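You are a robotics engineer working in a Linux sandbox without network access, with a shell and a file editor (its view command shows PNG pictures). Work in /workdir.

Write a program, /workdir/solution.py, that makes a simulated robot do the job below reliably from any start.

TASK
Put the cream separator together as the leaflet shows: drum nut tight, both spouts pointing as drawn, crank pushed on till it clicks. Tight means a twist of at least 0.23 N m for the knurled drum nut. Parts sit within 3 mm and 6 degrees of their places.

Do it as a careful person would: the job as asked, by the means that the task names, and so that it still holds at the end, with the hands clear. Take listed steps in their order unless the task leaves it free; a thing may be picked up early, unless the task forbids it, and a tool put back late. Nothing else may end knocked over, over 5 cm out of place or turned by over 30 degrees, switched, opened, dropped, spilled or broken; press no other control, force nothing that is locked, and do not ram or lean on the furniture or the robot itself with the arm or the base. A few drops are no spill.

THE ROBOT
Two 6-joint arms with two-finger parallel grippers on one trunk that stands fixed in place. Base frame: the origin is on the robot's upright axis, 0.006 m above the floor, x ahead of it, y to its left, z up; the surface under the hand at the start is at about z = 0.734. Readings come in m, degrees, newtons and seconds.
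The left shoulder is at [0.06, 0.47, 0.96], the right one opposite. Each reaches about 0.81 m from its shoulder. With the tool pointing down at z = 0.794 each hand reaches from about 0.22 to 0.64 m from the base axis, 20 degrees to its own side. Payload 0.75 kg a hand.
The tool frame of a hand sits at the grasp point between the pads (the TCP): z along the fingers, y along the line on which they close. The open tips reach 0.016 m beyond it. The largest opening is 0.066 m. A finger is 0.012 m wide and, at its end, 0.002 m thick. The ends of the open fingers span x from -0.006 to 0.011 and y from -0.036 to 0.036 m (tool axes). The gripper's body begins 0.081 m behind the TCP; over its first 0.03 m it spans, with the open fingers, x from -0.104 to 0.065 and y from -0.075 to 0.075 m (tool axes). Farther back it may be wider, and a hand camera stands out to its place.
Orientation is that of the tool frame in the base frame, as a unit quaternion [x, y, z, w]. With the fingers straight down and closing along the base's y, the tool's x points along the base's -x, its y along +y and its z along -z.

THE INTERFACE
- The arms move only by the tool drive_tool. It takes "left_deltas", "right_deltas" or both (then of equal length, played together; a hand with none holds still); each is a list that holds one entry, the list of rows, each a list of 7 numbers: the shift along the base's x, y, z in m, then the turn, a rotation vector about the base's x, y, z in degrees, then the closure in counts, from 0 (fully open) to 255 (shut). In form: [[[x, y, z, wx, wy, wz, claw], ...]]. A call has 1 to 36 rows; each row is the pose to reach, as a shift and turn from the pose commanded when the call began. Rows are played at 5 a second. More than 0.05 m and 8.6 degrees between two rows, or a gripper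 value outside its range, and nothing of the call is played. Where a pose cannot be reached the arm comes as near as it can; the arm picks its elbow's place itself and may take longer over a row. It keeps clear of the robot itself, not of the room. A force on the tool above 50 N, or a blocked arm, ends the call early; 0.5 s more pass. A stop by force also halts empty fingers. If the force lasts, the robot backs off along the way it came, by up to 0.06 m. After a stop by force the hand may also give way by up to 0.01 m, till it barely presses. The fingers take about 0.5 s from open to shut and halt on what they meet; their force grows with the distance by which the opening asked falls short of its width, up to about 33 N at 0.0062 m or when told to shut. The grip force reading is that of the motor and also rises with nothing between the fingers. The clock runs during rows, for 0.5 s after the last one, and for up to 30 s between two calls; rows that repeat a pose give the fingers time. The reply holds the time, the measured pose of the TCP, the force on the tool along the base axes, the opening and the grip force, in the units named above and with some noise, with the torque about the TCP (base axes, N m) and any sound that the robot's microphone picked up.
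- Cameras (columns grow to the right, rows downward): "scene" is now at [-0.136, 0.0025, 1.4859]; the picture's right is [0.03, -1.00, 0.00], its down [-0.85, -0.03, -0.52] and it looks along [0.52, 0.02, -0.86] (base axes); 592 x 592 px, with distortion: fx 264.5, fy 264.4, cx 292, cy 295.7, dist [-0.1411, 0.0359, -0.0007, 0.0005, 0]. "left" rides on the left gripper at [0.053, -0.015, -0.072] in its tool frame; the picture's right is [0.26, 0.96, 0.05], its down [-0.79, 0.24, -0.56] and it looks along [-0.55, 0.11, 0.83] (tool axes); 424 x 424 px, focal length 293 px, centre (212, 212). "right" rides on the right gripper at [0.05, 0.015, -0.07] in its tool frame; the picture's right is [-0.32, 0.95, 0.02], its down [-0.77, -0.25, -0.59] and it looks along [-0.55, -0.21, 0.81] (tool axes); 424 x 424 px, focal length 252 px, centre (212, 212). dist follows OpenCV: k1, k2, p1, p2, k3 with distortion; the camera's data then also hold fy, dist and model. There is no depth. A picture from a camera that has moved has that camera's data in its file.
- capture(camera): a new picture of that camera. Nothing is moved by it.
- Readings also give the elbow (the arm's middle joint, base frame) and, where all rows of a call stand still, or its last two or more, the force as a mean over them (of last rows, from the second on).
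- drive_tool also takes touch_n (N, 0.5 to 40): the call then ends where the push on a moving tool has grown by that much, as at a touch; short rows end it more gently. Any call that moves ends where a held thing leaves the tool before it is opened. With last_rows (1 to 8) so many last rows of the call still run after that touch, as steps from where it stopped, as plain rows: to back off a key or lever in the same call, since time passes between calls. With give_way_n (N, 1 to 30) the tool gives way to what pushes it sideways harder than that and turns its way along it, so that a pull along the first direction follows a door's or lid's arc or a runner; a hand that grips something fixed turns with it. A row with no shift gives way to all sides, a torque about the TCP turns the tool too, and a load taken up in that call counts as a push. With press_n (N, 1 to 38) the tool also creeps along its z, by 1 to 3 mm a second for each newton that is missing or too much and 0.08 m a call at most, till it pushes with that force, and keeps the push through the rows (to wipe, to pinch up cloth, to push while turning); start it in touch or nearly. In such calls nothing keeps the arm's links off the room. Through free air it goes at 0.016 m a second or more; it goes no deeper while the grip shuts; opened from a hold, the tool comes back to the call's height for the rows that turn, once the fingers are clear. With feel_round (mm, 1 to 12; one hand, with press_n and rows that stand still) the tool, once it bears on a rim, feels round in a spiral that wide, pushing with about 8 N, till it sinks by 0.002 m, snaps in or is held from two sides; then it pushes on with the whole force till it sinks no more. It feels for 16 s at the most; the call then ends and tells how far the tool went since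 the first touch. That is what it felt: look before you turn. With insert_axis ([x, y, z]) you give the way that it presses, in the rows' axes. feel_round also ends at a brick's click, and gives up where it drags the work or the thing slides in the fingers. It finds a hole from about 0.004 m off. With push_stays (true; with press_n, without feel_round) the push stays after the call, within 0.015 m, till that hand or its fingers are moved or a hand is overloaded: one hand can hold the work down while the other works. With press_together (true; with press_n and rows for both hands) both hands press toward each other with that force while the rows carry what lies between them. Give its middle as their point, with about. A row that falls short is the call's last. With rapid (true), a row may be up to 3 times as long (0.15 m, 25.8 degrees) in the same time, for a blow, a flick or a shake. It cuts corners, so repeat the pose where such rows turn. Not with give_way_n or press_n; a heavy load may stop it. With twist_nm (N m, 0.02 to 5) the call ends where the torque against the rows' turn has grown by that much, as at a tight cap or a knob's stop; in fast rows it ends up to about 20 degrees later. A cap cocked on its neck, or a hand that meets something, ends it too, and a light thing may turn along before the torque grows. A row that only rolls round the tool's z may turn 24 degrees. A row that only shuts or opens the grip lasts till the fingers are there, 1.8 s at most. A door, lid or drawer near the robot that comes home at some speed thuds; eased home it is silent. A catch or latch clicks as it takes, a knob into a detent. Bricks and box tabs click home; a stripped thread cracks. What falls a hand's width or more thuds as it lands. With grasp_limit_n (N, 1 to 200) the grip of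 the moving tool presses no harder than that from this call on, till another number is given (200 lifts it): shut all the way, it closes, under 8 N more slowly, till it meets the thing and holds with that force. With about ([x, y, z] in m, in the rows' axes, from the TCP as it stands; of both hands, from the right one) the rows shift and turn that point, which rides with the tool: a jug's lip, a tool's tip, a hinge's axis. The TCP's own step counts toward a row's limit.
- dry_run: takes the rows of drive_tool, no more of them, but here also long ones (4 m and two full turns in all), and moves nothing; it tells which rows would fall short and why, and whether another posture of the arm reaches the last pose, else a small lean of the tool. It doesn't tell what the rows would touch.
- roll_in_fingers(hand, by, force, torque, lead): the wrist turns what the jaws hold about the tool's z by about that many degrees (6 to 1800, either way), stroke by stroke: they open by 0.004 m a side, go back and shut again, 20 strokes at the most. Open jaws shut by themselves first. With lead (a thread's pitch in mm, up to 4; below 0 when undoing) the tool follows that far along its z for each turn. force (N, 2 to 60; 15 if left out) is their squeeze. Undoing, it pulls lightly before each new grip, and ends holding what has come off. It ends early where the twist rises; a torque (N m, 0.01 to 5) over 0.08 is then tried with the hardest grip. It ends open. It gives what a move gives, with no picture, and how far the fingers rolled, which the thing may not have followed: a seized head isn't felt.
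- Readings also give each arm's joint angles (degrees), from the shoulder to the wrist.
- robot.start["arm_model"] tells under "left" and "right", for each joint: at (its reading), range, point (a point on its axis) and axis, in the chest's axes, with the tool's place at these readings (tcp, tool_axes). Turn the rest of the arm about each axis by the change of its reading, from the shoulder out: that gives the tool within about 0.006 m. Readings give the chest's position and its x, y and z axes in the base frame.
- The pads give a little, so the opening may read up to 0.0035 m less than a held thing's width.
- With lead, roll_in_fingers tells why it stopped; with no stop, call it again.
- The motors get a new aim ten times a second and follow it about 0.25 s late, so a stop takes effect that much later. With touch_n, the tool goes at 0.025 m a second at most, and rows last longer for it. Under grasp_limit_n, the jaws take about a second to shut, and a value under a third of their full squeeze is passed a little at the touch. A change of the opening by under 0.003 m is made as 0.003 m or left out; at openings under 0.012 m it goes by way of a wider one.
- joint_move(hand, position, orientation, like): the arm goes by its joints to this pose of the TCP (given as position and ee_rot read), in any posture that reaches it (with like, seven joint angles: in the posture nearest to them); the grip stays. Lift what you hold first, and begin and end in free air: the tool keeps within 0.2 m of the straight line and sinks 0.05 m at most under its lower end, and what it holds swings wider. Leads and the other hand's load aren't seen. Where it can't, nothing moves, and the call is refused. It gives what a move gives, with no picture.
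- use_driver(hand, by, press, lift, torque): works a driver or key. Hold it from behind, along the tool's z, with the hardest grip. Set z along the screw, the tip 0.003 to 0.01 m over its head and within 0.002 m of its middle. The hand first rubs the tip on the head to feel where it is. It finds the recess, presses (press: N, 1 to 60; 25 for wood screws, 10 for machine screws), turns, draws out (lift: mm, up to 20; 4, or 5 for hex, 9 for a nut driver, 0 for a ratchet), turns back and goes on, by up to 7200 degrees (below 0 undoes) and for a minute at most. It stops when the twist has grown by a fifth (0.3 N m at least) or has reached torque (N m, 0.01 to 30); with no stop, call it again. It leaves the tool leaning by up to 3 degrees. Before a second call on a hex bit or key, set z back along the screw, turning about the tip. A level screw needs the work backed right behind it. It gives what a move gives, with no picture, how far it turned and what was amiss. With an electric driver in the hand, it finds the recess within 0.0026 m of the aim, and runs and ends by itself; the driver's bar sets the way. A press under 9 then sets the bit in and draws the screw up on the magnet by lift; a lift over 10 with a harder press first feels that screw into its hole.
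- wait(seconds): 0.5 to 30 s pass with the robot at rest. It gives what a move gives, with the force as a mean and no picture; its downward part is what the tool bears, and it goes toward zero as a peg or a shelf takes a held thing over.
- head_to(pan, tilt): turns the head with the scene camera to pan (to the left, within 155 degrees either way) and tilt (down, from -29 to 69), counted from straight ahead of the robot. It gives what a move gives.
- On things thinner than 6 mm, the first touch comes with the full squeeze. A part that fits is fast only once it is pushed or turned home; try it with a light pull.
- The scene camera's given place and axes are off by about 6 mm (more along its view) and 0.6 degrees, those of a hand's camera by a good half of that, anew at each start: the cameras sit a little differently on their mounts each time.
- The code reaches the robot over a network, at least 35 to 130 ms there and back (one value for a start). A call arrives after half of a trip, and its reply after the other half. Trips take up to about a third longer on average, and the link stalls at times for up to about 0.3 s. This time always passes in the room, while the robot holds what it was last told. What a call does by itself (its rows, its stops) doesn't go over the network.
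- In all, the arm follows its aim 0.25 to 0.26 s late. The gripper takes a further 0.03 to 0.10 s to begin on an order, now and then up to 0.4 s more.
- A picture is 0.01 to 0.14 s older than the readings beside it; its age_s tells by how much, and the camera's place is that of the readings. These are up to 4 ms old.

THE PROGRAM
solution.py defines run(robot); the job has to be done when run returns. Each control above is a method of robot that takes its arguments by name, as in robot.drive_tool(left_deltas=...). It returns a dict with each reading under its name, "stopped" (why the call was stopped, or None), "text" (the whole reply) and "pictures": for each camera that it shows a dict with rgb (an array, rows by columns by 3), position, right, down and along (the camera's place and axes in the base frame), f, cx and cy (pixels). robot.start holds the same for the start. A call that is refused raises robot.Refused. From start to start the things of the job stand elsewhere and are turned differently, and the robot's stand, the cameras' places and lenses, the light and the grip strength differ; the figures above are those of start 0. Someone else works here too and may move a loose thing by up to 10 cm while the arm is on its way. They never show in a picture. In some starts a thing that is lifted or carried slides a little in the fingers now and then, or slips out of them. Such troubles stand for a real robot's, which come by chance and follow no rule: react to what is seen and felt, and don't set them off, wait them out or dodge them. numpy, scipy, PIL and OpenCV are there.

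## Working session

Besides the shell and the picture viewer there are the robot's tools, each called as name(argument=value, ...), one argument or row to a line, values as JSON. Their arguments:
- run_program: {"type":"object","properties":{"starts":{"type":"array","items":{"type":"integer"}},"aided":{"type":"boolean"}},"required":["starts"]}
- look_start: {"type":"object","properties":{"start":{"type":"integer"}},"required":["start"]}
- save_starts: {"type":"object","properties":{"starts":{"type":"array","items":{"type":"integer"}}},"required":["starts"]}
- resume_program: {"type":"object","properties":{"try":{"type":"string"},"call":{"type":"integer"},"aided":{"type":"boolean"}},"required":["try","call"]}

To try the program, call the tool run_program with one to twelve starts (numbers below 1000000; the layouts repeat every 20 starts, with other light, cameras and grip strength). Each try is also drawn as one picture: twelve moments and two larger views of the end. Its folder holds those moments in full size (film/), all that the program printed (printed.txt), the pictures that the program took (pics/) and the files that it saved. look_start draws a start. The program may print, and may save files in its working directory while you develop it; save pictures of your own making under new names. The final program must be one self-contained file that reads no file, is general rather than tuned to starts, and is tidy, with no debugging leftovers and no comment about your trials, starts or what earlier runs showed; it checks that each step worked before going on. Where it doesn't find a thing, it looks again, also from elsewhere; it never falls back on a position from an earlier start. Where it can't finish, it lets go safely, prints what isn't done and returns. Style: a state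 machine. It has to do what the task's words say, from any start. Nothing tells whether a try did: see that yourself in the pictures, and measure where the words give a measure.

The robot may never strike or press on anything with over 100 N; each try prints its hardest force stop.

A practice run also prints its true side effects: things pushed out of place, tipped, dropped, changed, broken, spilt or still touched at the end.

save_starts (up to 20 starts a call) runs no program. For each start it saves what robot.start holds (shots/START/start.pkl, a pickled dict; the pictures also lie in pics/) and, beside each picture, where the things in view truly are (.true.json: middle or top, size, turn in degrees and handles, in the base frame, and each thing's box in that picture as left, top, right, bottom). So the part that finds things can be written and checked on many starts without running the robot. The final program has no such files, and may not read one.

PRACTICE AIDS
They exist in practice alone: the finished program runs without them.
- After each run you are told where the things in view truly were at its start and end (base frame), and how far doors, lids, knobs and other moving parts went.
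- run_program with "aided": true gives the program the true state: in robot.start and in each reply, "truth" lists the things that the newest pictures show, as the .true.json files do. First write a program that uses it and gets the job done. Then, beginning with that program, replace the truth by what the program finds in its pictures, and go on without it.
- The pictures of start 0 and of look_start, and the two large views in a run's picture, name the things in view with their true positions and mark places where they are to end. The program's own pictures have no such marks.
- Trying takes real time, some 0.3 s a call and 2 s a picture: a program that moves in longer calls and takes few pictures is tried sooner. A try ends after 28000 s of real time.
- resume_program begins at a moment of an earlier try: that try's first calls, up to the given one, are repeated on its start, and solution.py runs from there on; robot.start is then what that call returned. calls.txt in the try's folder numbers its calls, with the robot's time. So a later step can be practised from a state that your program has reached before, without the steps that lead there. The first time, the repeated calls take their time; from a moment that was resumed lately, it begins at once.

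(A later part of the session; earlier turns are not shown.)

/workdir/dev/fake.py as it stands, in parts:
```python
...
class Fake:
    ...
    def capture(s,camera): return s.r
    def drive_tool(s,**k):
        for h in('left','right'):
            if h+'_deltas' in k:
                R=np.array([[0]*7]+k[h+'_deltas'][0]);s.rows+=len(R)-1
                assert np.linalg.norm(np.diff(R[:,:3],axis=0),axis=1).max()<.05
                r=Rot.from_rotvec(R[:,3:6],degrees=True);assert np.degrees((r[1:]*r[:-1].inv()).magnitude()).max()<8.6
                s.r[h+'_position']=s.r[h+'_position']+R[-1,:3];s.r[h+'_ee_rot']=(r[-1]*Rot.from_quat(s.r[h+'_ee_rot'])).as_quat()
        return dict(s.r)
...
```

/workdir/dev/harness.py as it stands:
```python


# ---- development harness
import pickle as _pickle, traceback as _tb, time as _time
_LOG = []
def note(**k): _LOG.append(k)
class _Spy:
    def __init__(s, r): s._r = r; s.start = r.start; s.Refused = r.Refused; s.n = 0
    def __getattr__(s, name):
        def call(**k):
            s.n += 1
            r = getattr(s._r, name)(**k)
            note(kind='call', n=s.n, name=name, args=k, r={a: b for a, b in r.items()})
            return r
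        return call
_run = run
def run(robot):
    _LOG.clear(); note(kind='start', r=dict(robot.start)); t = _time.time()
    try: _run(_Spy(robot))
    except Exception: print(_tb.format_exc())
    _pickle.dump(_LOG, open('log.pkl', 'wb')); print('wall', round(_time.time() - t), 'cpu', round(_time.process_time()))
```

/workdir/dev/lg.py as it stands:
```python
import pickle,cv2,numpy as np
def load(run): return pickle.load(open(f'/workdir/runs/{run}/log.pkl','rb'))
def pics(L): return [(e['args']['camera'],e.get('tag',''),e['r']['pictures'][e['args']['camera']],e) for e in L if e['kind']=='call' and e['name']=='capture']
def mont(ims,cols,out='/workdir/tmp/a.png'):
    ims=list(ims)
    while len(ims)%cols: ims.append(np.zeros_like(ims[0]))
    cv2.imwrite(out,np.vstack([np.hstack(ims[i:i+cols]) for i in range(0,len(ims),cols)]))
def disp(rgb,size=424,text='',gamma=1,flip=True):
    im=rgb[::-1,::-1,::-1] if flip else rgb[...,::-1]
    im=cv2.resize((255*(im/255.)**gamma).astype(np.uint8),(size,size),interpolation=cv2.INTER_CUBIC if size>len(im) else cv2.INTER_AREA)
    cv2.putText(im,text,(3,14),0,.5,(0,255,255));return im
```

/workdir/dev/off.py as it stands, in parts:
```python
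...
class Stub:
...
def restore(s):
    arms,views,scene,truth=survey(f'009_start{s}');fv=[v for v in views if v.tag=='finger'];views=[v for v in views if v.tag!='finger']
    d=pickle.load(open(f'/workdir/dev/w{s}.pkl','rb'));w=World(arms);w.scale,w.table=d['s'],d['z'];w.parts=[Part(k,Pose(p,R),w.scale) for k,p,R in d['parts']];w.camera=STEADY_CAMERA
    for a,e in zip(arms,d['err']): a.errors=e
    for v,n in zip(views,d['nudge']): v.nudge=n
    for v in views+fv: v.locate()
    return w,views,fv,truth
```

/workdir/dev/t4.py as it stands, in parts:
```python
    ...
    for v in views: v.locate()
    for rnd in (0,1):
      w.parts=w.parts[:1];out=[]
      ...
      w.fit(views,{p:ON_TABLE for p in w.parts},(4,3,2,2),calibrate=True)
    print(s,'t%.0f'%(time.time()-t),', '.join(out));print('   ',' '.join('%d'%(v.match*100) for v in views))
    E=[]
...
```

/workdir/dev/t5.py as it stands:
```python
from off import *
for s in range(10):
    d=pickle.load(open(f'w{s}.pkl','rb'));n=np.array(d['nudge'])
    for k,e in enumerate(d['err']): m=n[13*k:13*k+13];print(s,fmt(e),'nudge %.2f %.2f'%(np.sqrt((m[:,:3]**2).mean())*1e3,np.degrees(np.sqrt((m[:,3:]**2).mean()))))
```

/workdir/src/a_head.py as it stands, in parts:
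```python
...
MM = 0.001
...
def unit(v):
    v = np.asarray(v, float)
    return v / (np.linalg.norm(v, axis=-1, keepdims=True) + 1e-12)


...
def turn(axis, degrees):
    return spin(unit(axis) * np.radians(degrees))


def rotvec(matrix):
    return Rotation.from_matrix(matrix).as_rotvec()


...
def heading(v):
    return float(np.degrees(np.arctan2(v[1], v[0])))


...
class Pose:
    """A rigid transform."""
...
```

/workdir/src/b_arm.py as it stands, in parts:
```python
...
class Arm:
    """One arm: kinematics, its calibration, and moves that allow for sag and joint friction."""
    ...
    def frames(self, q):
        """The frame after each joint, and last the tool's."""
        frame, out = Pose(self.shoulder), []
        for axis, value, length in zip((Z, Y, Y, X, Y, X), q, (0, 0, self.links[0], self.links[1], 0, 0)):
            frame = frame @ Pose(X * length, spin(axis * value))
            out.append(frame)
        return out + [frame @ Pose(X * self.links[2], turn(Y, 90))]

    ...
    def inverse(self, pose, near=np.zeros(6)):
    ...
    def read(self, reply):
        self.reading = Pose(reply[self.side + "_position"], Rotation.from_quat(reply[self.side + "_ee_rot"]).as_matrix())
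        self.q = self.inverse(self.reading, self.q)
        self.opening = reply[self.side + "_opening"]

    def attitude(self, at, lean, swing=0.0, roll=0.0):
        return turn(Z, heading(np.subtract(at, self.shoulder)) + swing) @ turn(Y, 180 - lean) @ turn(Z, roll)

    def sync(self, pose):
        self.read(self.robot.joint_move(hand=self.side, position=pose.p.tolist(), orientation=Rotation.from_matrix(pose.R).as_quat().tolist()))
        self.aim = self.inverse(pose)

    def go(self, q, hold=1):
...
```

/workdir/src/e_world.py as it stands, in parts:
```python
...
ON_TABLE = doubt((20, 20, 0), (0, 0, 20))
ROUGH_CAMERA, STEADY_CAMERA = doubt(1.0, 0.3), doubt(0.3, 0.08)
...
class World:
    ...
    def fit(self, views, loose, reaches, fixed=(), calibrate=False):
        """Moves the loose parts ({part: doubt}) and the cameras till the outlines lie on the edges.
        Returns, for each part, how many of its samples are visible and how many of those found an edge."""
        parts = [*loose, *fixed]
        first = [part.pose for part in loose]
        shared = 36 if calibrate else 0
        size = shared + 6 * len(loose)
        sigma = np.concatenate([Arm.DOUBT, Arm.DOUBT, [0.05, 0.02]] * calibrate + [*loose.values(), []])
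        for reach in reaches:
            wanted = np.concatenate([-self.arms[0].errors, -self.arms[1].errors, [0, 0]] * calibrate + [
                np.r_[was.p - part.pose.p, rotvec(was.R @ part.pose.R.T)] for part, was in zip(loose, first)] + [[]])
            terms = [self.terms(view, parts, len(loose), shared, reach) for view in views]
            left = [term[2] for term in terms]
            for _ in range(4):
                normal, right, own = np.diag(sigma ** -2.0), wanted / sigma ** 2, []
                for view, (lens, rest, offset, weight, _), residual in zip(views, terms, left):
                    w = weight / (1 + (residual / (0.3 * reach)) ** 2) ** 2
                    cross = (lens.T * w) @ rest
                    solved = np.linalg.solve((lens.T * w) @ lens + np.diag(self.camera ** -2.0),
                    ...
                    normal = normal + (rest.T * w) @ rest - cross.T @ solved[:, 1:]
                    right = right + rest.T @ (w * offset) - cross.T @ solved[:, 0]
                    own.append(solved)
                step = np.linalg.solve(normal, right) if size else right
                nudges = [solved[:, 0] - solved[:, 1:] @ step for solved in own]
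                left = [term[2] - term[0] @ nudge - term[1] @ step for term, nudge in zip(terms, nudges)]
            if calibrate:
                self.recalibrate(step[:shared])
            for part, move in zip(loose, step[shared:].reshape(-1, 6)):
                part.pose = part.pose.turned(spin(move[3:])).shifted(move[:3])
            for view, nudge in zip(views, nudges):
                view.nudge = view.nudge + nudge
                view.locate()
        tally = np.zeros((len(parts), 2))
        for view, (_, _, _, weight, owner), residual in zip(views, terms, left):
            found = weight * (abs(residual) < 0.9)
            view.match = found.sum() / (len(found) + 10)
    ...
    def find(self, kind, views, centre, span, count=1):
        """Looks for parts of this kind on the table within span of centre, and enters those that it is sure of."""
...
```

View /workdir/tmp/a.png

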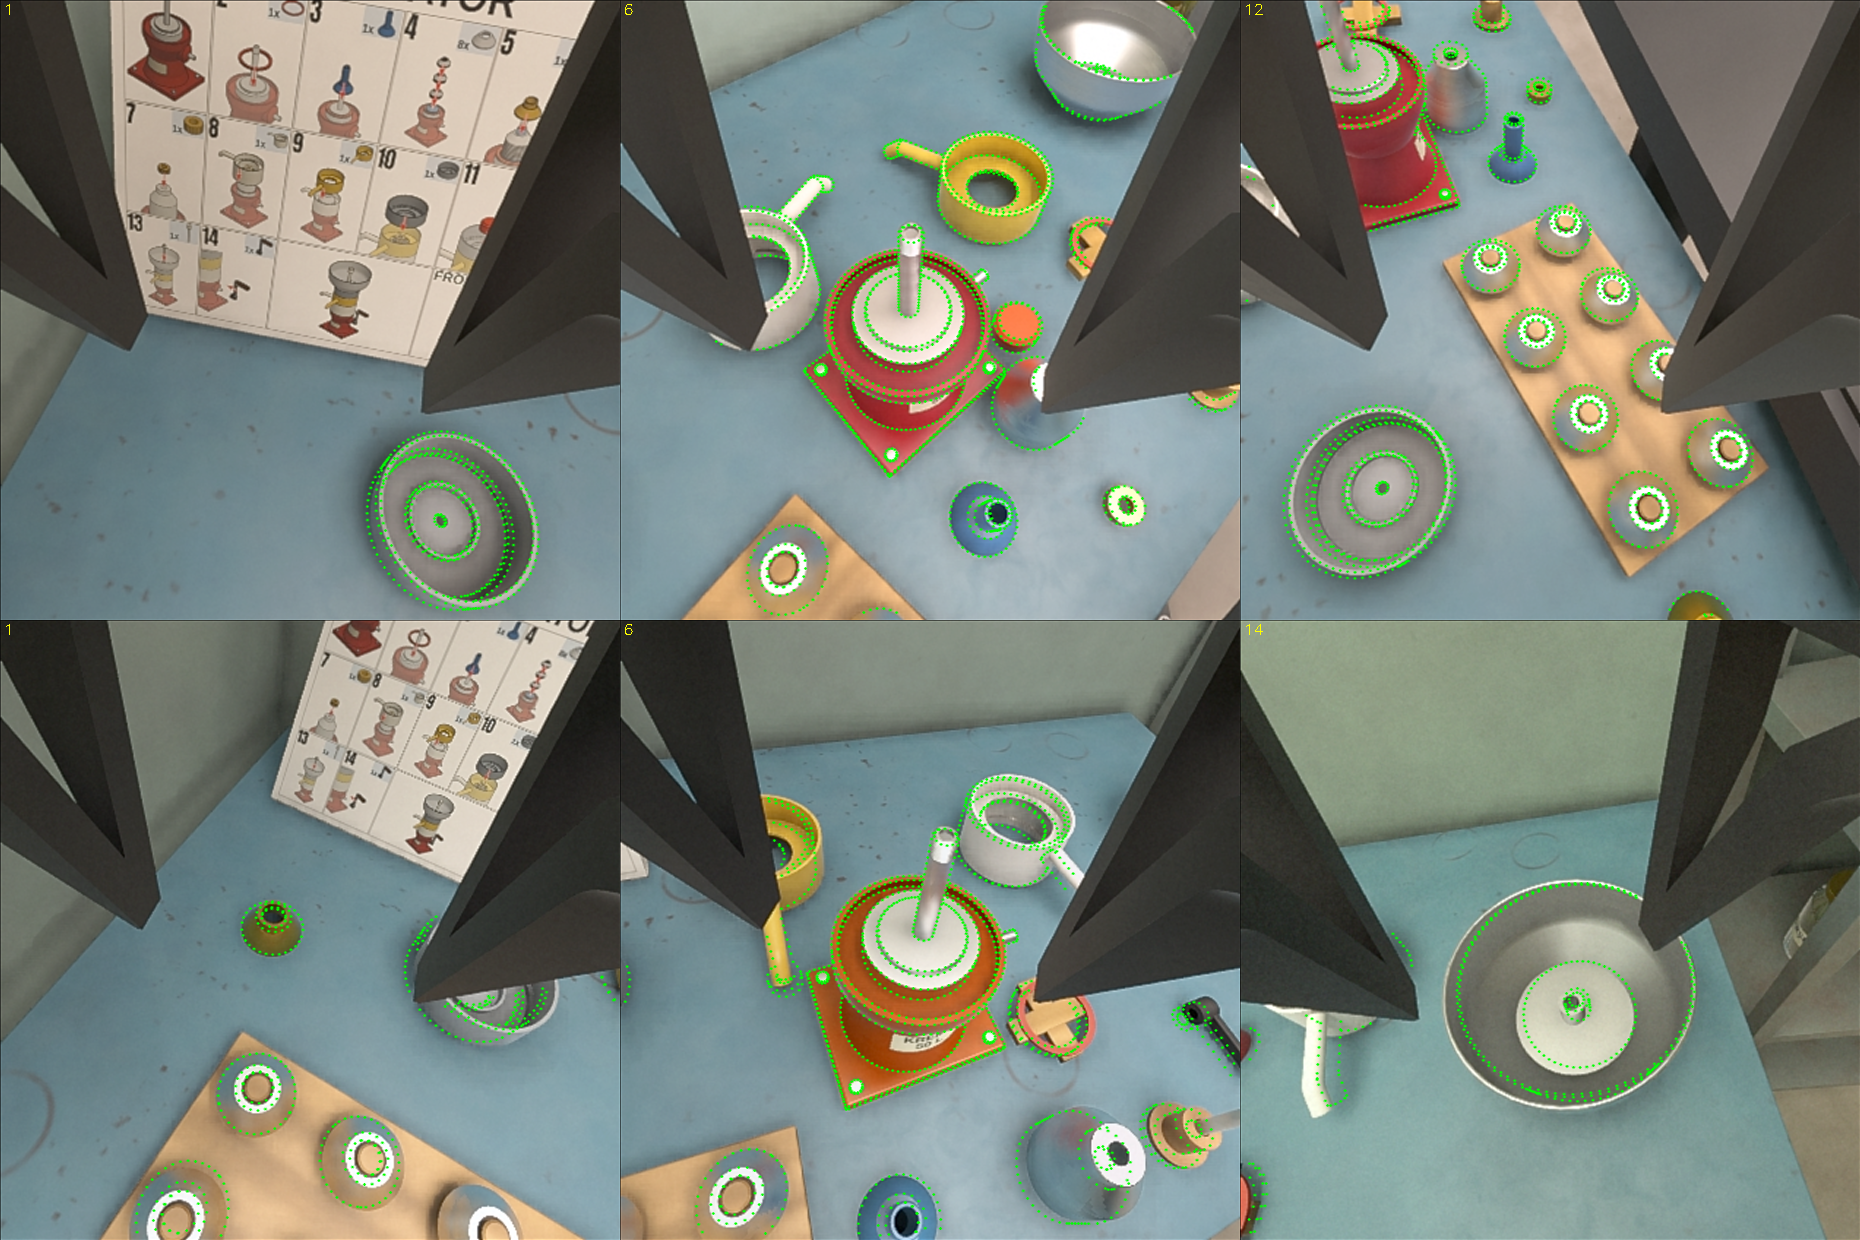

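```bash
cd /workdir; python - <<'E'
s=open('src/e_world.py').read()
s=s.replace("        first = [part.pose for part in loose]\n","        moved = np.zeros(6 * len(loose))\n")
s=s.replace("""[0, 0]] * calibrate + [
                np.r_[was.p - part.pose.p, rotvec(was.R @ part.pose.R.T)] for part, was in zip(loose, first)] + [[]])""","[0, 0]] * calibrate + [-moved])")
s=s.replace("            for part, move in zip(loose, step","            moved += step[shared:]\n            for part, move in zip(loose, step")
open('src/e_world.py','w').write(s)
s=open('dev/t4.py').read()
a=s.index("    for rnd in");b=s.index("    print(s,'t%")
s=s[:a]+"""    for grp in (['tank','milk spout','cream spout','chamber','ring','float'],['disc','cover'],['carrier','top disc','stand','nut','crank']):
        for kind in grp: w.find(kind,views,(.51,b.pose.p[1]),(.34,.7),8 if kind=='disc' else 1)
        w.fit(views,{p:ON_TABLE for p in w.parts},(6,4,3,2),calibrate=True);w.camera=STEADY_CAMERA
"""+s[b:]
open('dev/t4.py','w').write(s)
E
cd dev; python t4.py 0 1 2 3 4 > ../tmp/o1 2>&1 & python t4.py 5 6 7 8 9 > ../tmp/o2 2>&1; wait; cat ../tmp/o1 ../tmp/o2; python t5.py
```

```text
0 t18 tank 79, milk spout 82/47, cream spout 81/48, chamber 65, ring 86/45, float 85/44, disc 82/71/63/61/59/56/56/47/31, cover 73, carrier 77/27, top disc 53/40, stand 74/28, nut 75, crank 69/5
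    90 90 85 86 86 86 89 87 86 87 89 90 88 91 84 86 85 83 87 86 83 81 83 87 80 88
    vs truth [ 1.99 -0.17  6.6 ] max res 0.9 s 1.0547 z 0.7346
1 t19 tank 77, milk spout 78/50, cream spout 88/42, chamber 76, ring 85/44, float 79/60, disc 82/70/68/66/63/57/55/50/28, cover 76/10, carrier 83/22, top disc 53/42, stand 82, nut 70/24, crank 69/22
    90 76 77 84 79 82 82 81 82 78 89 87 85 82 86 85 83 86 83 86 83 82 85 89 86 89
    vs truth [-2.42 -1.16 12.72] max res 1.2 s 1.0212 z 0.7499
2 t20 tank 77, milk spout 82/56, cream spout 84/39, chamber 56, ring 85/51, float 90/53, disc 84/78/73/70/70/61/54/54/32, cover 67/25, carrier 76/28, top disc 52/51, stand 64/56, nut 36/28, crank 60/28
    88 89 89 82 83 83 86 83 84 84 83 85 85 85 86 88 83 87 83 82 80 82 82 83 81 84
    vs truth [-13.26 -40.32  15.28] max res 495.6 s 0.9715 z 0.7344
3 t19 tank 83, milk spout 82/50, cream spout 87/36, chamber 73, ring 68/51, float 77/53, disc 69/66/65/62/62/60/56/52, cover 83, carrier 80/49, top disc 81/40, stand 73/31, nut 77, crank 75/30
    90 82 86 86 87 87 89 86 84 84 87 87 86 87 92 87 80 83 81 85 84 79 83 87 83 87
    vs truth [1.47 0.98 1.28] max res 1.0 s 1.0069 z 0.7446
4 t19 tank 79, milk spout 80/50, cream spout 86/44, chamber 55/27, ring 86/51, float 91/50, disc 85/79/75/72/70/68/59/59/43, cover 83, carrier 78/35, top disc 63/47, stand 57/41, nut 83/34, crank 69/6
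    84 90 84 84 87 88 86 84 84 85 89 88 89 82 82 88 79 84 82 83 78 77 80 83 86 84
    vs truth [ -0.78   3.6  -15.44] max res 0.8 s 0.9519 z 0.7457
5 t20 tank 78, milk spout 81/61, cream spout 89/45, chamber 69, ring 82/48, float 90/48, disc 83/80/67/66/62/61/60/59/30, cover 68, carrier 77/37, top disc 61/42, stand 74/33, nut 83, crank 71/11
    91 86 86 88 88 87 89 84 82 82 86 89 87 83 77 87 77 81 77 75 73 75 76 78 75 80
    vs truth [-0.27  3.37 -4.18] max res 0.8 s 0.9312 z 0.7385
6 t19 tank 78, milk spout 79/61, cream spout 85/45, chamber 70, ring 78/43, float 90/46, disc 78/66/65/63/63/57/56/53/25, cover 71, carrier 79/22, top disc 47/35, stand 66, nut 77/37, crank 74/13
    95 75 87 88 86 89 92 89 84 89 90 92 90 90 92 91 87 89 87 88 88 86 88 87 86 88
    vs truth [-2.23 -0.45 -0.54] max res 0.7 s 0.9689 z 0.7473
7 t20 tank 76, milk spout 86/66, cream spout 87/49, chamber 61, ring 80/49, float 82/46, disc 78/77/74/68/67/62/61/56/39, cover 80, carrier 72/31, top disc 59/36, stand 77/33, nut 82/11, crank 69/17
    85 75 82 82 81 81 83 78 71 78 78 82 82 82 86 87 82 83 84 83 81 81 81 83 83 87
    vs truth [ 3.33  2.92 -9.02] max res 1.8 s 0.9452 z 0.7348
8 t19 tank 79, milk spout 83/54, cream spout 86/38, chamber 65, ring 87/45, float 90/40, disc 85/75/72/68/64/62/62/53/23, cover 71/8, carrier 78, top disc 50/36, stand 68/28, nut 73, crank 62/10
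    87 86 85 83 81 86 86 84 82 86 87 90 86 91 81 85 81 81 83 84 81 81 81 85 85 87
    vs truth [-1.19 -0.54  7.02] max res 1.3 s 1.0374 z 0.7352
9 t18 tank 77/25, milk spout 80/54, cream spout 86/44, chamber 69, ring 81/46, float 72/47, disc 74/69/67/66/61/59/59/56/54, cover 72, carrier 78/22, top disc 41/38, stand 68/37, nut 79, crank 68/25
    86 85 84 83 83 86 87 84 82 83 85 86 82 78 75 84 74 79 70 70 71 72 72 75 69 76
    vs truth [-1.04 14.24  8.18] max res 252.2 s 0.9376 z 0.7342
0 shift [0.55 1.25 0.28] tilt [0.02 0.23] q [ 0.82 -0.18 -0.06 -1.47  0.53 -2.69] eye [-2.05 -2.15 -1.68] [ 0.35  0.04 -0.03] nudge 0.09 0.02
0 shift [-0.57 -1.23 -0.28] tilt [0.08 0.05] q [ 0.02 -0.06  0.09  1.19 -1.76 -0.83] eye [-0.27 -0.41 -3.42] [-0.03 -0.21 -0.18] nudge 0.11 0.03
1 shift [ 1.28 -0.69  0.12] tilt [0.2  0.21] q [ 0.72 -0.09 -0.26  0.22  3.22  0.83] eye [-1.42  2.52 -1.91] [-0.07 -0.18 -0.08] nudge 0.15 0.03
1 shift [-1.19  0.69 -0.11] tilt [-0.05  0.01] q [ 1.08  0.06 -0.09 -1.3  -1.28  2.11] eye [-3.39  0.9   3.98] [-0.14  0.16  0.21] nudge 0.08 0.02
2 shift [0.83 0.44 0.61] tilt [-0.06  0.06] q [ 0.95 -0.14  0.06 -2.6   1.38  1.75] eye [0.15 0.73 3.41] [ 0.04 -0.31 -0.17] nudge 0.08 0.05
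2 shift [-0.75 -0.4  -0.61] tilt [-0.    0.25] q [ 0.23 -0.11 -0.29 -0.5   0.9   1.22] eye [-0.9   1.3  -1.46] [-0.12  0.01  0.06] nudge 0.09 0.03
3 shift [-0.08 -0.19  1.87] tilt [0.19 0.17] q [-0.21 -0.24  0.23  0.95 -0.52 -0.82] eye [-0.41  1.72 -6.42] [-0.06  0.06  0.03] nudge 0.15 0.04
3 shift [ 0.27  0.26 -1.87] tilt [0.21 0.27] q [-0.03 -0.38  0.11  0.24 -0.77  2.81] eye [-0.9  -0.49 -1.71] [-0.21  0.08  0.14] nudge 0.19 0.04
4 shift [-2.24  1.75 -0.09] tilt [ 0.12 -0.1 ] q [-1.49  0.32 -0.54  1.74 -1.66  2.6 ] eye [ 5.03 -1.57 -7.39] [-0.    0.35  0.28] nudge 0.10 0.04
4 shift [ 2.3  -1.7   0.09] tilt [ 0.27 -0.09] q [-1.83  0.    0.48  3.3   2.34  3.4 ] eye [ 2.26 -0.12  3.03] [ 0.09 -0.18 -0.08] nudge 0.14 0.03
5 shift [-1.2   2.06 -0.61] tilt [ 0.28 -0.07] q [-0.56 -0.1   0.01  1.17 -0.74 -0.51] eye [-2.06 -0.75 -6.91] [-0.02 -0.37 -0.24] nudge 0.12 0.03
5 shift [ 1.32 -1.98  0.61] tilt [ 0.01 -0.23] q [-1.29  0.29  0.15  3.91  0.72  0.97] eye [-0.43  1.7   3.25] [ 0.06 -0.39 -0.3 ] nudge 0.10 0.03
6 shift [0.33 0.7  0.84] tilt [-0.01 -0.02] q [ 0.36  0.02 -0.04 -1.29  0.69  2.12] eye [ 3.93 -1.88  1.47] [-0.05 -0.01 -0.02] nudge 0.13 0.02
6 shift [-0.29 -0.64 -0.84] tilt [0.1  0.26] q [ 0.1  -0.33  0.11 -0.32  0.32 -0.36] eye [-1.21  0.26  0.92] [ 0.02 -0.15 -0.08] nudge 0.10 0.03
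7 shift [-1.36 -2.01  0.56] tilt [0.63 0.26] q [-1.85 -0.17 -0.38  4.64 -1.89 -2.19] eye [-5.48 -0.91 -3.48] [-0.19  0.01  0.03] nudge 0.10 0.03
7 shift [ 1.41  2.15 -0.56] tilt [0.1 0.5] q [-0.14 -0.29 -0.25 -1.04  0.74 -1.77] eye [5.26 1.64 2.49] [-0.23  0.32  0.1 ] nudge 0.07 0.03
8 shift [ 0.93 -0.93  1.36] tilt [0.26 0.44] q [ 0.18 -0.37 -0.05  0.62  1.93  0.95] eye [-0.66 -1.35 -1.41] [-0.06 -0.12 -0.03] nudge 0.09 0.03
8 shift [-0.91  0.91 -1.36] tilt [0.02 0.42] q [ 1.14 -0.22 -0.29 -2.26 -0.56  1.09] eye [0.98 0.68 2.56] [-0.17 -0.02 -0.01] nudge 0.12 0.03
9 shift [-0.92  0.15  0.31] tilt [ 0.28 -0.25] q [-0.64  0.16  0.09  1.89 -1.13  0.49] eye [-0.68 -2.28 -2.28] [ 0.05 -0.06 -0.01] nudge 0.09 0.03
9 shift [ 1.02 -0.12 -0.32] tilt [ 0.06 -0.03] q [-0.82  0.22 -0.43  2.16  0.47  1.77] eye [-0.79 -1.16 -0.51] [ 0.11 -0.09 -0.02] nudge 0.08 0.02
```

```bash
cd /workdir; cat > dev/x_grip.py <<'E'

def run(robot):
    L,R=arms=[Arm(robot,s) for s in('left','right')]
    def snap(name,tag):
        robot.capture(camera=name); _LOG[-1]['tag']=tag; _LOG[-1]['opening']={a.side:a.opening for a in arms}; _LOG[-1]['q']={a.side:a.q for a in arms}
    def park(a):
        p=a.shoulder+[.2,.08*a.sign,.19]; return Pose(p,a.attitude(p,0))
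    for a in arms:
        a.sync(park(a)); a.go(a.aim)
    P=np.array([.3,.12,1.0]);d=unit((P-R.shoulder)*[1,1,0]);h=heading(d)
    L.go(L.inverse(Pose(P+[0,0,.1],L.attitude(P,0))))
    for dist,z,ln,g,rolls in((.2,1.1,55,0,(0,-45,-90,-135,-180,-270)),(.1,.99,62,0,(-270,-180,-135,-90)),(.1,.99,62,255,(-90,-135,-180))):
        p=P-d*dist;p[2]=z;R.go(R.inverse(Pose(p,R.attitude(p,ln))));L.grip=g
        for r in rolls:
            L.go(L.inverse(Pose(P,turn(Z,h+r)@turn(Y,180))),3);snap('right','g%d'%r)
E
cat src/a_head.py src/b_arm.py dev/x_grip.py dev/harness.py > solution.py
cd dev; cat > t6.py <<'E'
from off import *
D=[]
for s in range(10):
    L=load(f'009_start{s}')
    for side in('left','right'):
        a=Arm(Stub(L[0]['r']),side);G=[e for e in L if e['kind']=='go' and e['side']==side];rows=[]
        for p,e in zip(G,G[1:]):
            F=a.frames(e['q']);ax=[f.R@k for f,k in zip(F,(Z,Y,Y,X,Y,X))];ms=[(F[2].p+F[1].p)/2,(F[2].p+F[4].p)/2,F[6]([-.02,0,-.1])];M=[.8,.8,.9];first=[1,2,5]
            g=[sum(mm*np.cross(m-F[j].p,[0,0,-9.8])@ax[j] for m,f,mm in zip(ms,first,M) if f>=j) for j in range(6)]
            rows.append([np.degrees(e['q']-e['aim']),np.degrees(e['aim']-p['aim']),g])
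        D.append(np.array(rows));out=''
        for j in range(6):
            r,d,g=D[-1][:,:,j].T;ok=abs(d)>4;A=np.c_[-np.sign(d),g][ok][:,:1+(j in(1,2))];x=np.linalg.lstsq(A,r[ok])[0];out+=' | %s %.2f'%(x,np.std(r[ok]-A@x))
        print(s,side[0],out)
D=np.vstack(D);ims=[]
for j in range(6):
    im=np.full((400,500,3),255,np.uint8);r,d,g=D[:,:,j].T
    if j==0: g=d
    for k in np.nonzero(abs(d)>4)[0]: cv2.circle(im,(int(20+460*(g[k]-g.min())/np.ptp(g)),int(380-360*(r[k]-r.min())/np.ptp(r))),2,(255,0,0) if d[k]>0 else (0,0,255),-1)
    cv2.putText(im,'j%d x %.2f..%.2f y %.2f..%.2f'%(j,g.min(),g.max(),r.min(),r.max()),(3,14),0,.5,(0,0,0));ims.append(im)
mont(ims,3)
E
python t6.py
```

```text
0 l  | [0.23] 0.09 | [0.98 0.16] 0.18 | [0.39 0.09] 0.25 | [0.31] 0.20 | [0.18] 0.20 | [0.32] 0.18
0 r  | [0.08] 0.17 | [0.86 0.18] 0.25 | [0.33 0.05] 0.27 | [0.22] 0.20 | [0.16] 0.22 | [0.14] 0.19
1 l  | [0.16] 0.11 | [1.1  0.18] 0.13 | [0.45 0.1 ] 0.16 | [0.19] 0.12 | [0.23] 0.14 | [0.18] 0.19
1 r  | [0.17] 0.09 | [1.1  0.18] 0.15 | [0.56 0.09] 0.15 | [0.26] 0.26 | [0.24] 0.17 | [0.2] 0.16
2 l  | [0.22] 0.15 | [0.92 0.16] 0.27 | [0.37 0.1 ] 0.40 | [0.22] 0.26 | [0.19] 0.25 | [0.19] 0.23
2 r  | [0.12] 0.11 | [1.   0.17] 0.31 | [0.44 0.11] 0.43 | [0.28] 0.15 | [0.13] 0.29 | [0.29] 0.22
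3 l  | [0.15] 0.23 | [0.94 0.17] 0.34 | [0.37 0.1 ] 0.41 | [0.18] 0.09 | [0.19] 0.22 | [0.14] 0.27
3 r  | [0.18] 0.25 | [0.84 0.14] 0.25 | [0.28 0.1 ] 0.39 | [0.2] 0.10 | [0.18] 0.24 | [0.15] 0.18
4 l  | [0.12] 0.09 | [1.05 0.17] 0.17 | [0.45 0.09] 0.21 | [0.2] 0.18 | [0.23] 0.22 | [0.17] 0.14
4 r  | [0.17] 0.06 | [0.97 0.17] 0.14 | [0.43 0.12] 0.18 | [0.16] 0.13 | [0.22] 0.15 | [0.2] 0.10
5 l  | [0.22] 0.10 | [0.86 0.17] 0.17 | [0.39 0.09] 0.19 | [0.24] 0.14 | [0.19] 0.16 | [0.23] 0.15
5 r  | [0.16] 0.04 | [1.   0.16] 0.11 | [0.39 0.12] 0.17 | [0.3] 0.16 | [0.19] 0.16 | [0.19] 0.12
6 l  | [0.18] 0.16 | [0.8  0.18] 0.28 | [0.44 0.08] 0.19 | [0.28] 0.22 | [0.17] 0.21 | [0.25] 0.20
6 r  | [0.18] 0.16 | [1.1  0.18] 0.23 | [0.26 0.07] 0.39 | [0.21] 0.13 | [0.08] 0.25 | [0.26] 0.17
7 l  | [0.17] 0.15 | [0.84 0.17] 0.22 | [0.44 0.07] 0.25 | [0.18] 0.11 | [0.33] 0.18 | [0.25] 0.22
7 r  | [0.15] 0.15 | [0.99 0.19] 0.23 | [0.24 0.03] 0.26 | [0.2] 0.20 | [0.16] 0.31 | [0.28] 0.10
8 l  | [0.19] 0.06 | [1.08 0.17] 0.16 | [0.54 0.08] 0.22 | [0.27] 0.27 | [0.26] 0.13 | [0.23] 0.23
8 r  | [0.12] 0.13 | [0.99 0.17] 0.21 | [0.56 0.11] 0.14 | [0.22] 0.23 | [0.26] 0.15 | [0.19] 0.20
9 l  | [0.19] 0.08 | [1.03 0.16] 0.21 | [0.47 0.12] 0.30 | [0.22] 0.16 | [0.24] 0.24 | [0.29] 0.16
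9 r  | [0.12] 0.05 | [1.12 0.16] 0.23 | [0.53 0.12] 0.32 | [0.23] 0.14 | [0.11] 0.17 | [0.25] 0.09
```

View /workdir/tmp/a.png

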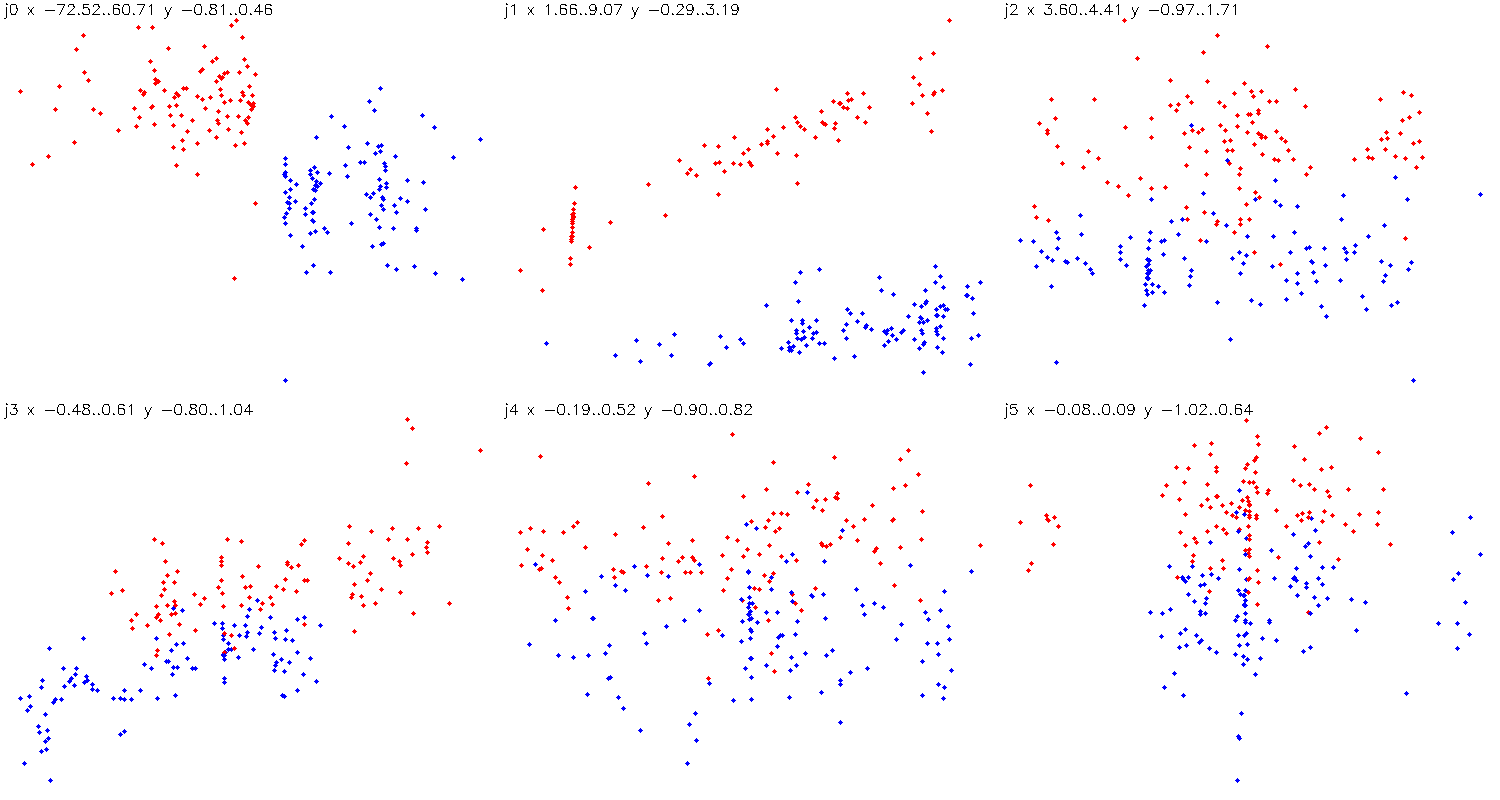

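run_program(
  starts=[0],
  aided=true,
)

```text
start 0: the program ran to its end; ended at 57 s after 34 calls; force stops 0; side effects: none; picture: runs/010_start0/film.png
truly, at the start (base frame, m): rubber sealing ring middle [0.438, -0.088, 0.748], turned -91.0 degrees; disc carrier middle [0.36, 0.128, 0.77], turned 91.0 degrees; cone disc middle [0.387, 0.512, 0.77], turned -84.0 degrees; cone disc middle [0.37, 0.42, 0.77], turned 137.0 degrees; cone disc middle [0.352, 0.329, 0.77], turned 3.0 degrees; cone disc middle [0.335, 0.237, 0.77], turned 117.0 degrees; cone disc middle [0.479, 0.495, 0.77], turned -18.0 degrees; cone disc middle [0.461, 0.403, 0.77], turned 150.0 degrees; cone disc middle [0.444, 0.311, 0.77], turned 107.0 degrees; cone disc middle [0.427, 0.22, 0.77], turned -35.0 degrees; brass top disc middle [0.638, 0.542, 0.75], turned 89.0 degrees; drum cover middle [0.323, -0.02, 0.776], turned 165.0 degrees; white milk spout middle [0.612, -0.186, 0.772], turned -84.0 degrees; yellow cream spout middle [0.689, 0.12, 0.764], turned -102.0 degrees; float chamber middle [0.656, 0.329, 0.757], turned 38.0 degrees; red float middle [0.605, -0.039, 0.748], turned -45.0 degrees
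truly, at the end (base frame, m): rubber sealing ring middle [0.438, -0.088, 0.748], turned -91.0 degrees; disc carrier middle [0.36, 0.128, 0.77], turned 91.0 degrees; cone disc middle [0.387, 0.512, 0.77], turned -84.0 degrees; cone disc middle [0.37, 0.42, 0.77], turned 137.0 degrees; cone disc middle [0.352, 0.329, 0.77], turned 3.0 degrees; cone disc middle [0.335, 0.237, 0.77], turned 117.0 degrees; cone disc middle [0.479, 0.495, 0.77], turned -18.0 degrees; cone disc middle [0.461, 0.403, 0.77], turned 150.0 degrees; cone disc middle [0.444, 0.311, 0.77], turned 107.0 degrees; cone disc middle [0.427, 0.22, 0.77], turned -35.0 degrees; brass top disc middle [0.638, 0.542, 0.75], turned 89.0 degrees; drum cover middle [0.323, -0.02, 0.776], turned 165.0 degrees; white milk spout middle [0.612, -0.186, 0.772], turned -84.0 degrees; yellow cream spout middle [0.689, 0.12, 0.764], turned -102.0 degrees; float chamber middle [0.656, 0.329, 0.757], turned 38.0 degrees; milk tank middle [0.563, -0.441, 0.783], turned 169.0 degrees
wall 45 cpu 0
```

```bash
cd /workdir; cat > dev/x_rep.py <<'E'

def run(robot):
    L,R=arms=[Arm(robot,s) for s in('left','right')]
    def park(a):
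        p=a.shoulder+[.2,.08*a.sign,.19]; return Pose(p,a.attitude(p,0))
    for a in arms:
        a.sync(park(a))
    P=np.array([.06+.62*.6,.47-.62*.8,1.06]);A=L.attitude(P,30);L.go(L.inverse(Pose(P,A)));F=turn(Z,heading([.6,-.8]))
    cur=np.zeros(3)
    def mv(path,tag,**k):
        nonlocal cur
        path=np.array(path,float)
        r=robot.drive_tool(left_deltas=[[[*(F@(p-cur)*MM).tolist(),0,0,0,0] for p in path]],**k);cur=path[-1];L.read(r)
        note(kind='m',tag=tag,cmd=cur,pos=(L.reading.p-P)@F/MM,rot=np.degrees(rotvec(L.reading.R@A.T))@F,f=np.array(r.get('left_mean force',r['left_force']))@F,t=r['time_s'],st=r['stopped'])
    for k in range(10): mv([(0,0,20),(0,0,40),(0,0,40),(0,0,20),(0,0,5),(0,0,0),(0,0,0)],'updown')
    for k in range(14): mv([(0,0,-2*k-2)]*3,'step2')
    for k in range(14): mv([(0,0,-28-.5*k-.5)]*3,'step.5')
    for k in range(14): mv([(0,k+1,-35)]*3,'side1')
    for k in range(14): mv([(0,13.6-.4*k,-35)]*3,'side-.4')
    for k in range(8): mv([(0,8*np.cos(i*np.pi)*.7**i,-35) for i in range(10) for _ in(0,1)]+[(0,0,-35)]*2,'dither')
    for k in range(4): mv([(0,0,-35)]*15,'hold')
    for k in range(6): mv([(0,-10,-35)]*2+[(0,-10+(i+1)/3,-35) for i in range(30)]+[(0,0,-35)]*2,'slowside')
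E
cat src/a_head.py src/b_arm.py dev/x_rep.py dev/harness.py > solution.py
cd dev; python - <<'E'
from lg import *
P=pics(load('010_start0'))
mont([disp(p['rgb'],380,f'{i} {t}',.6) for i,(s,t,p,e) in enumerate(P)],5)
E
```

```text
(no output)
```

View /workdir/tmp/a.png

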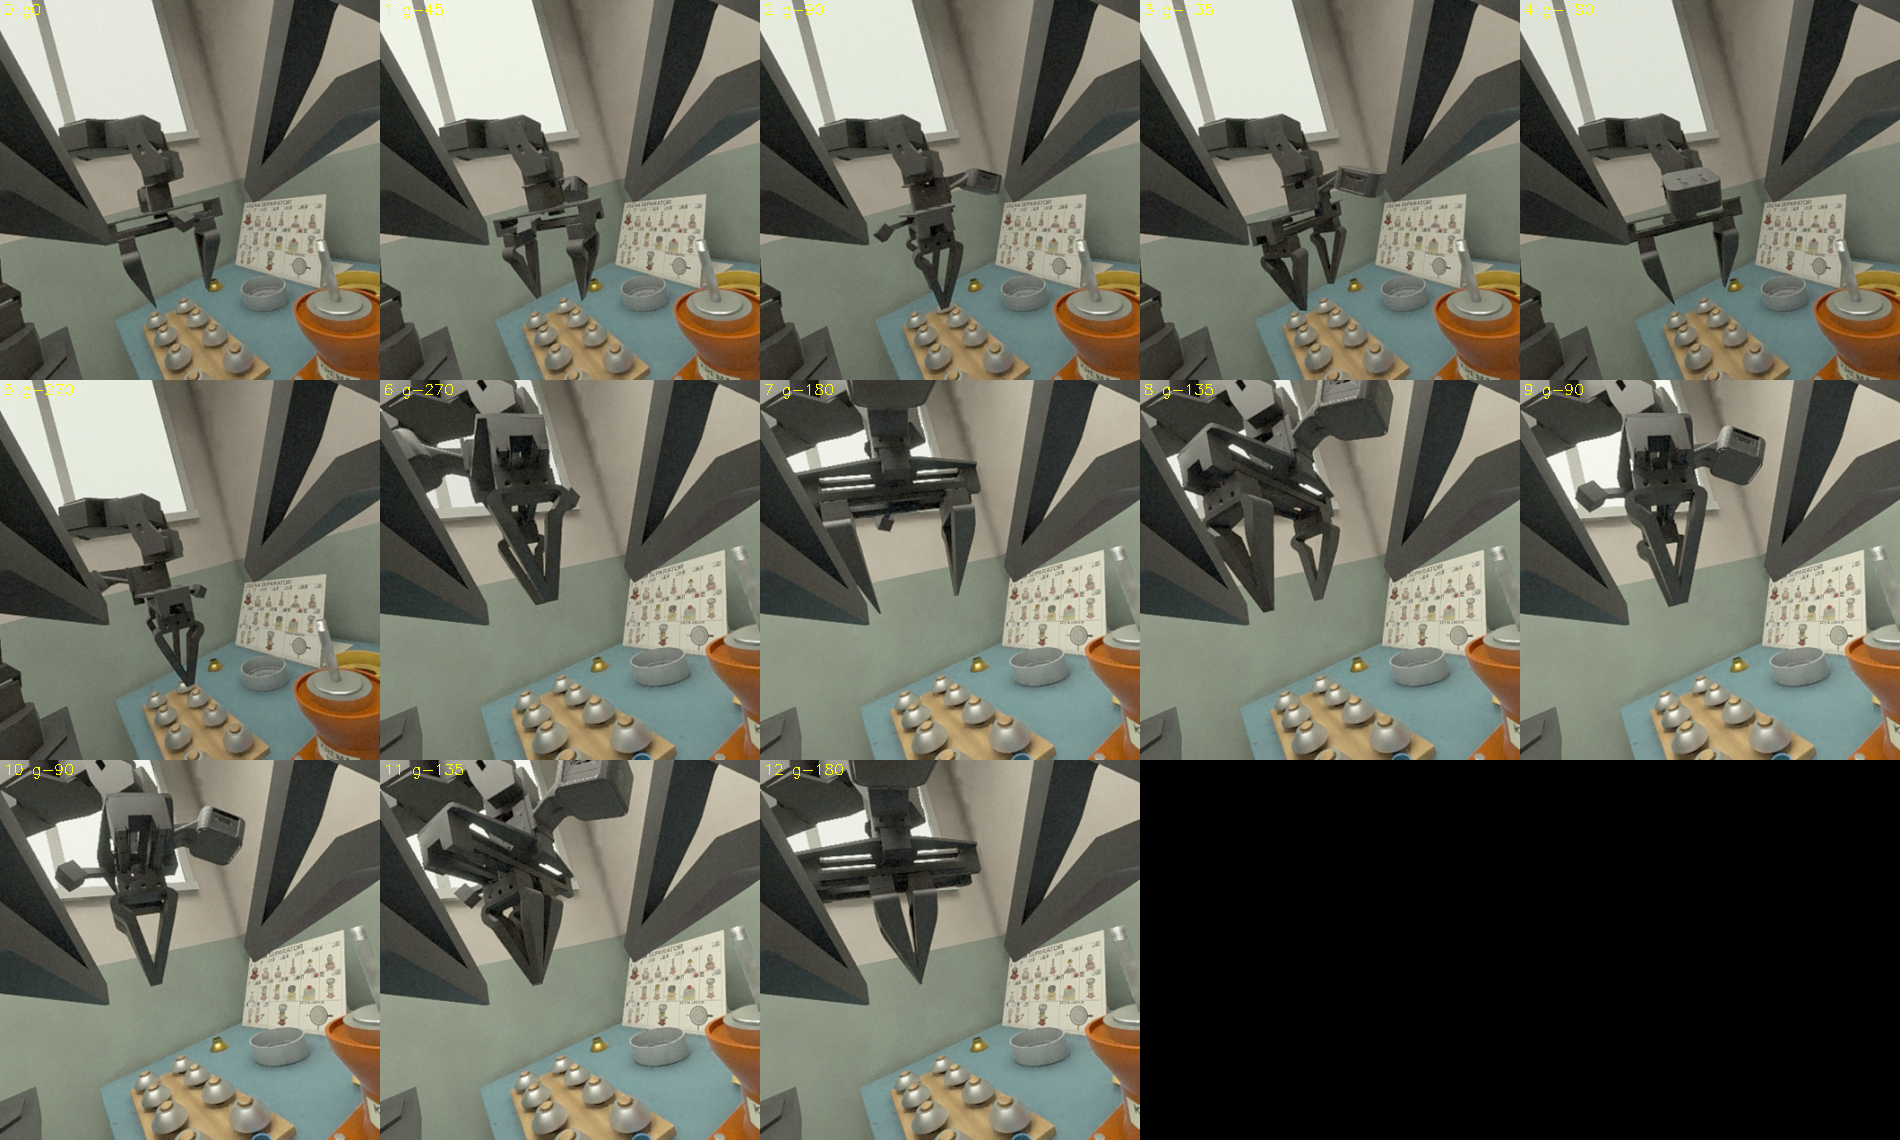

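run_program(
  starts=[3],
  aided=true,
)

```text
start 3: the program ran to its end; ended at 191 s after 87 calls; force stops 0; side effects: none; picture: runs/011_start3/film.png
truly, at the start (base frame, m): rubber sealing ring middle [0.329, -0.338, 0.758], turned -106.0 degrees; disc carrier middle [0.367, -0.007, 0.778], turned -61.0 degrees; cone disc middle [0.312, 0.482, 0.778], turned 3.0 degrees; cone disc middle [0.317, 0.393, 0.778], turned -75.0 degrees; cone disc middle [0.322, 0.304, 0.778], turned 22.0 degrees; cone disc middle [0.327, 0.215, 0.778], turned 126.0 degrees; cone disc middle [0.401, 0.487, 0.778], turned -139.0 degrees; cone disc middle [0.406, 0.398, 0.778], turned -145.0 degrees; cone disc middle [0.411, 0.309, 0.778], turned -116.0 degrees; cone disc middle [0.416, 0.22, 0.778], turned -49.0 degrees; brass top disc middle [0.404, 0.116, 0.759], turned -163.0 degrees; drum cover middle [0.343, -0.106, 0.784], turned -62.0 degrees; white milk spout middle [0.669, -0.142, 0.78], turned 76.0 degrees; yellow cream spout middle [0.674, 0.124, 0.773], turned -88.0 degrees; float chamber middle [0.552, 0.319, 0.766], turned -53.0 degrees; red float middle [0.609, 0.442, 0.757], turned 109.0 degrees
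truly, at the end (base frame, m): rubber sealing ring middle [0.329, -0.338, 0.758], turned -106.0 degrees; disc carrier middle [0.367, -0.007, 0.778], turned -61.0 degrees; cone disc middle [0.312, 0.482, 0.778], turned 3.0 degrees; cone disc middle [0.317, 0.393, 0.778], turned -75.0 degrees; cone disc middle [0.322, 0.304, 0.778], turned 22.0 degrees; cone disc middle [0.327, 0.215, 0.778], turned 126.0 degrees; cone disc middle [0.401, 0.487, 0.778], turned -139.0 degrees; cone disc middle [0.406, 0.398, 0.778], turned -145.0 degrees; cone disc middle [0.411, 0.309, 0.778], turned -116.0 degrees; cone disc middle [0.416, 0.22, 0.778], turned -49.0 degrees; brass top disc middle [0.404, 0.116, 0.759], turned -163.0 degrees; drum cover middle [0.343, -0.106, 0.784], turned -62.0 degrees; white milk spout middle [0.669, -0.142, 0.78], turned 76.0 degrees; yellow cream spout middle [0.674, 0.124, 0.773], turned -88.0 degrees; float chamber middle [0.552, 0.319, 0.766], turned -53.0 degrees; red float middle [0.609, 0.442, 0.757], turned 109.0 degrees
wall 107 cpu 0
```

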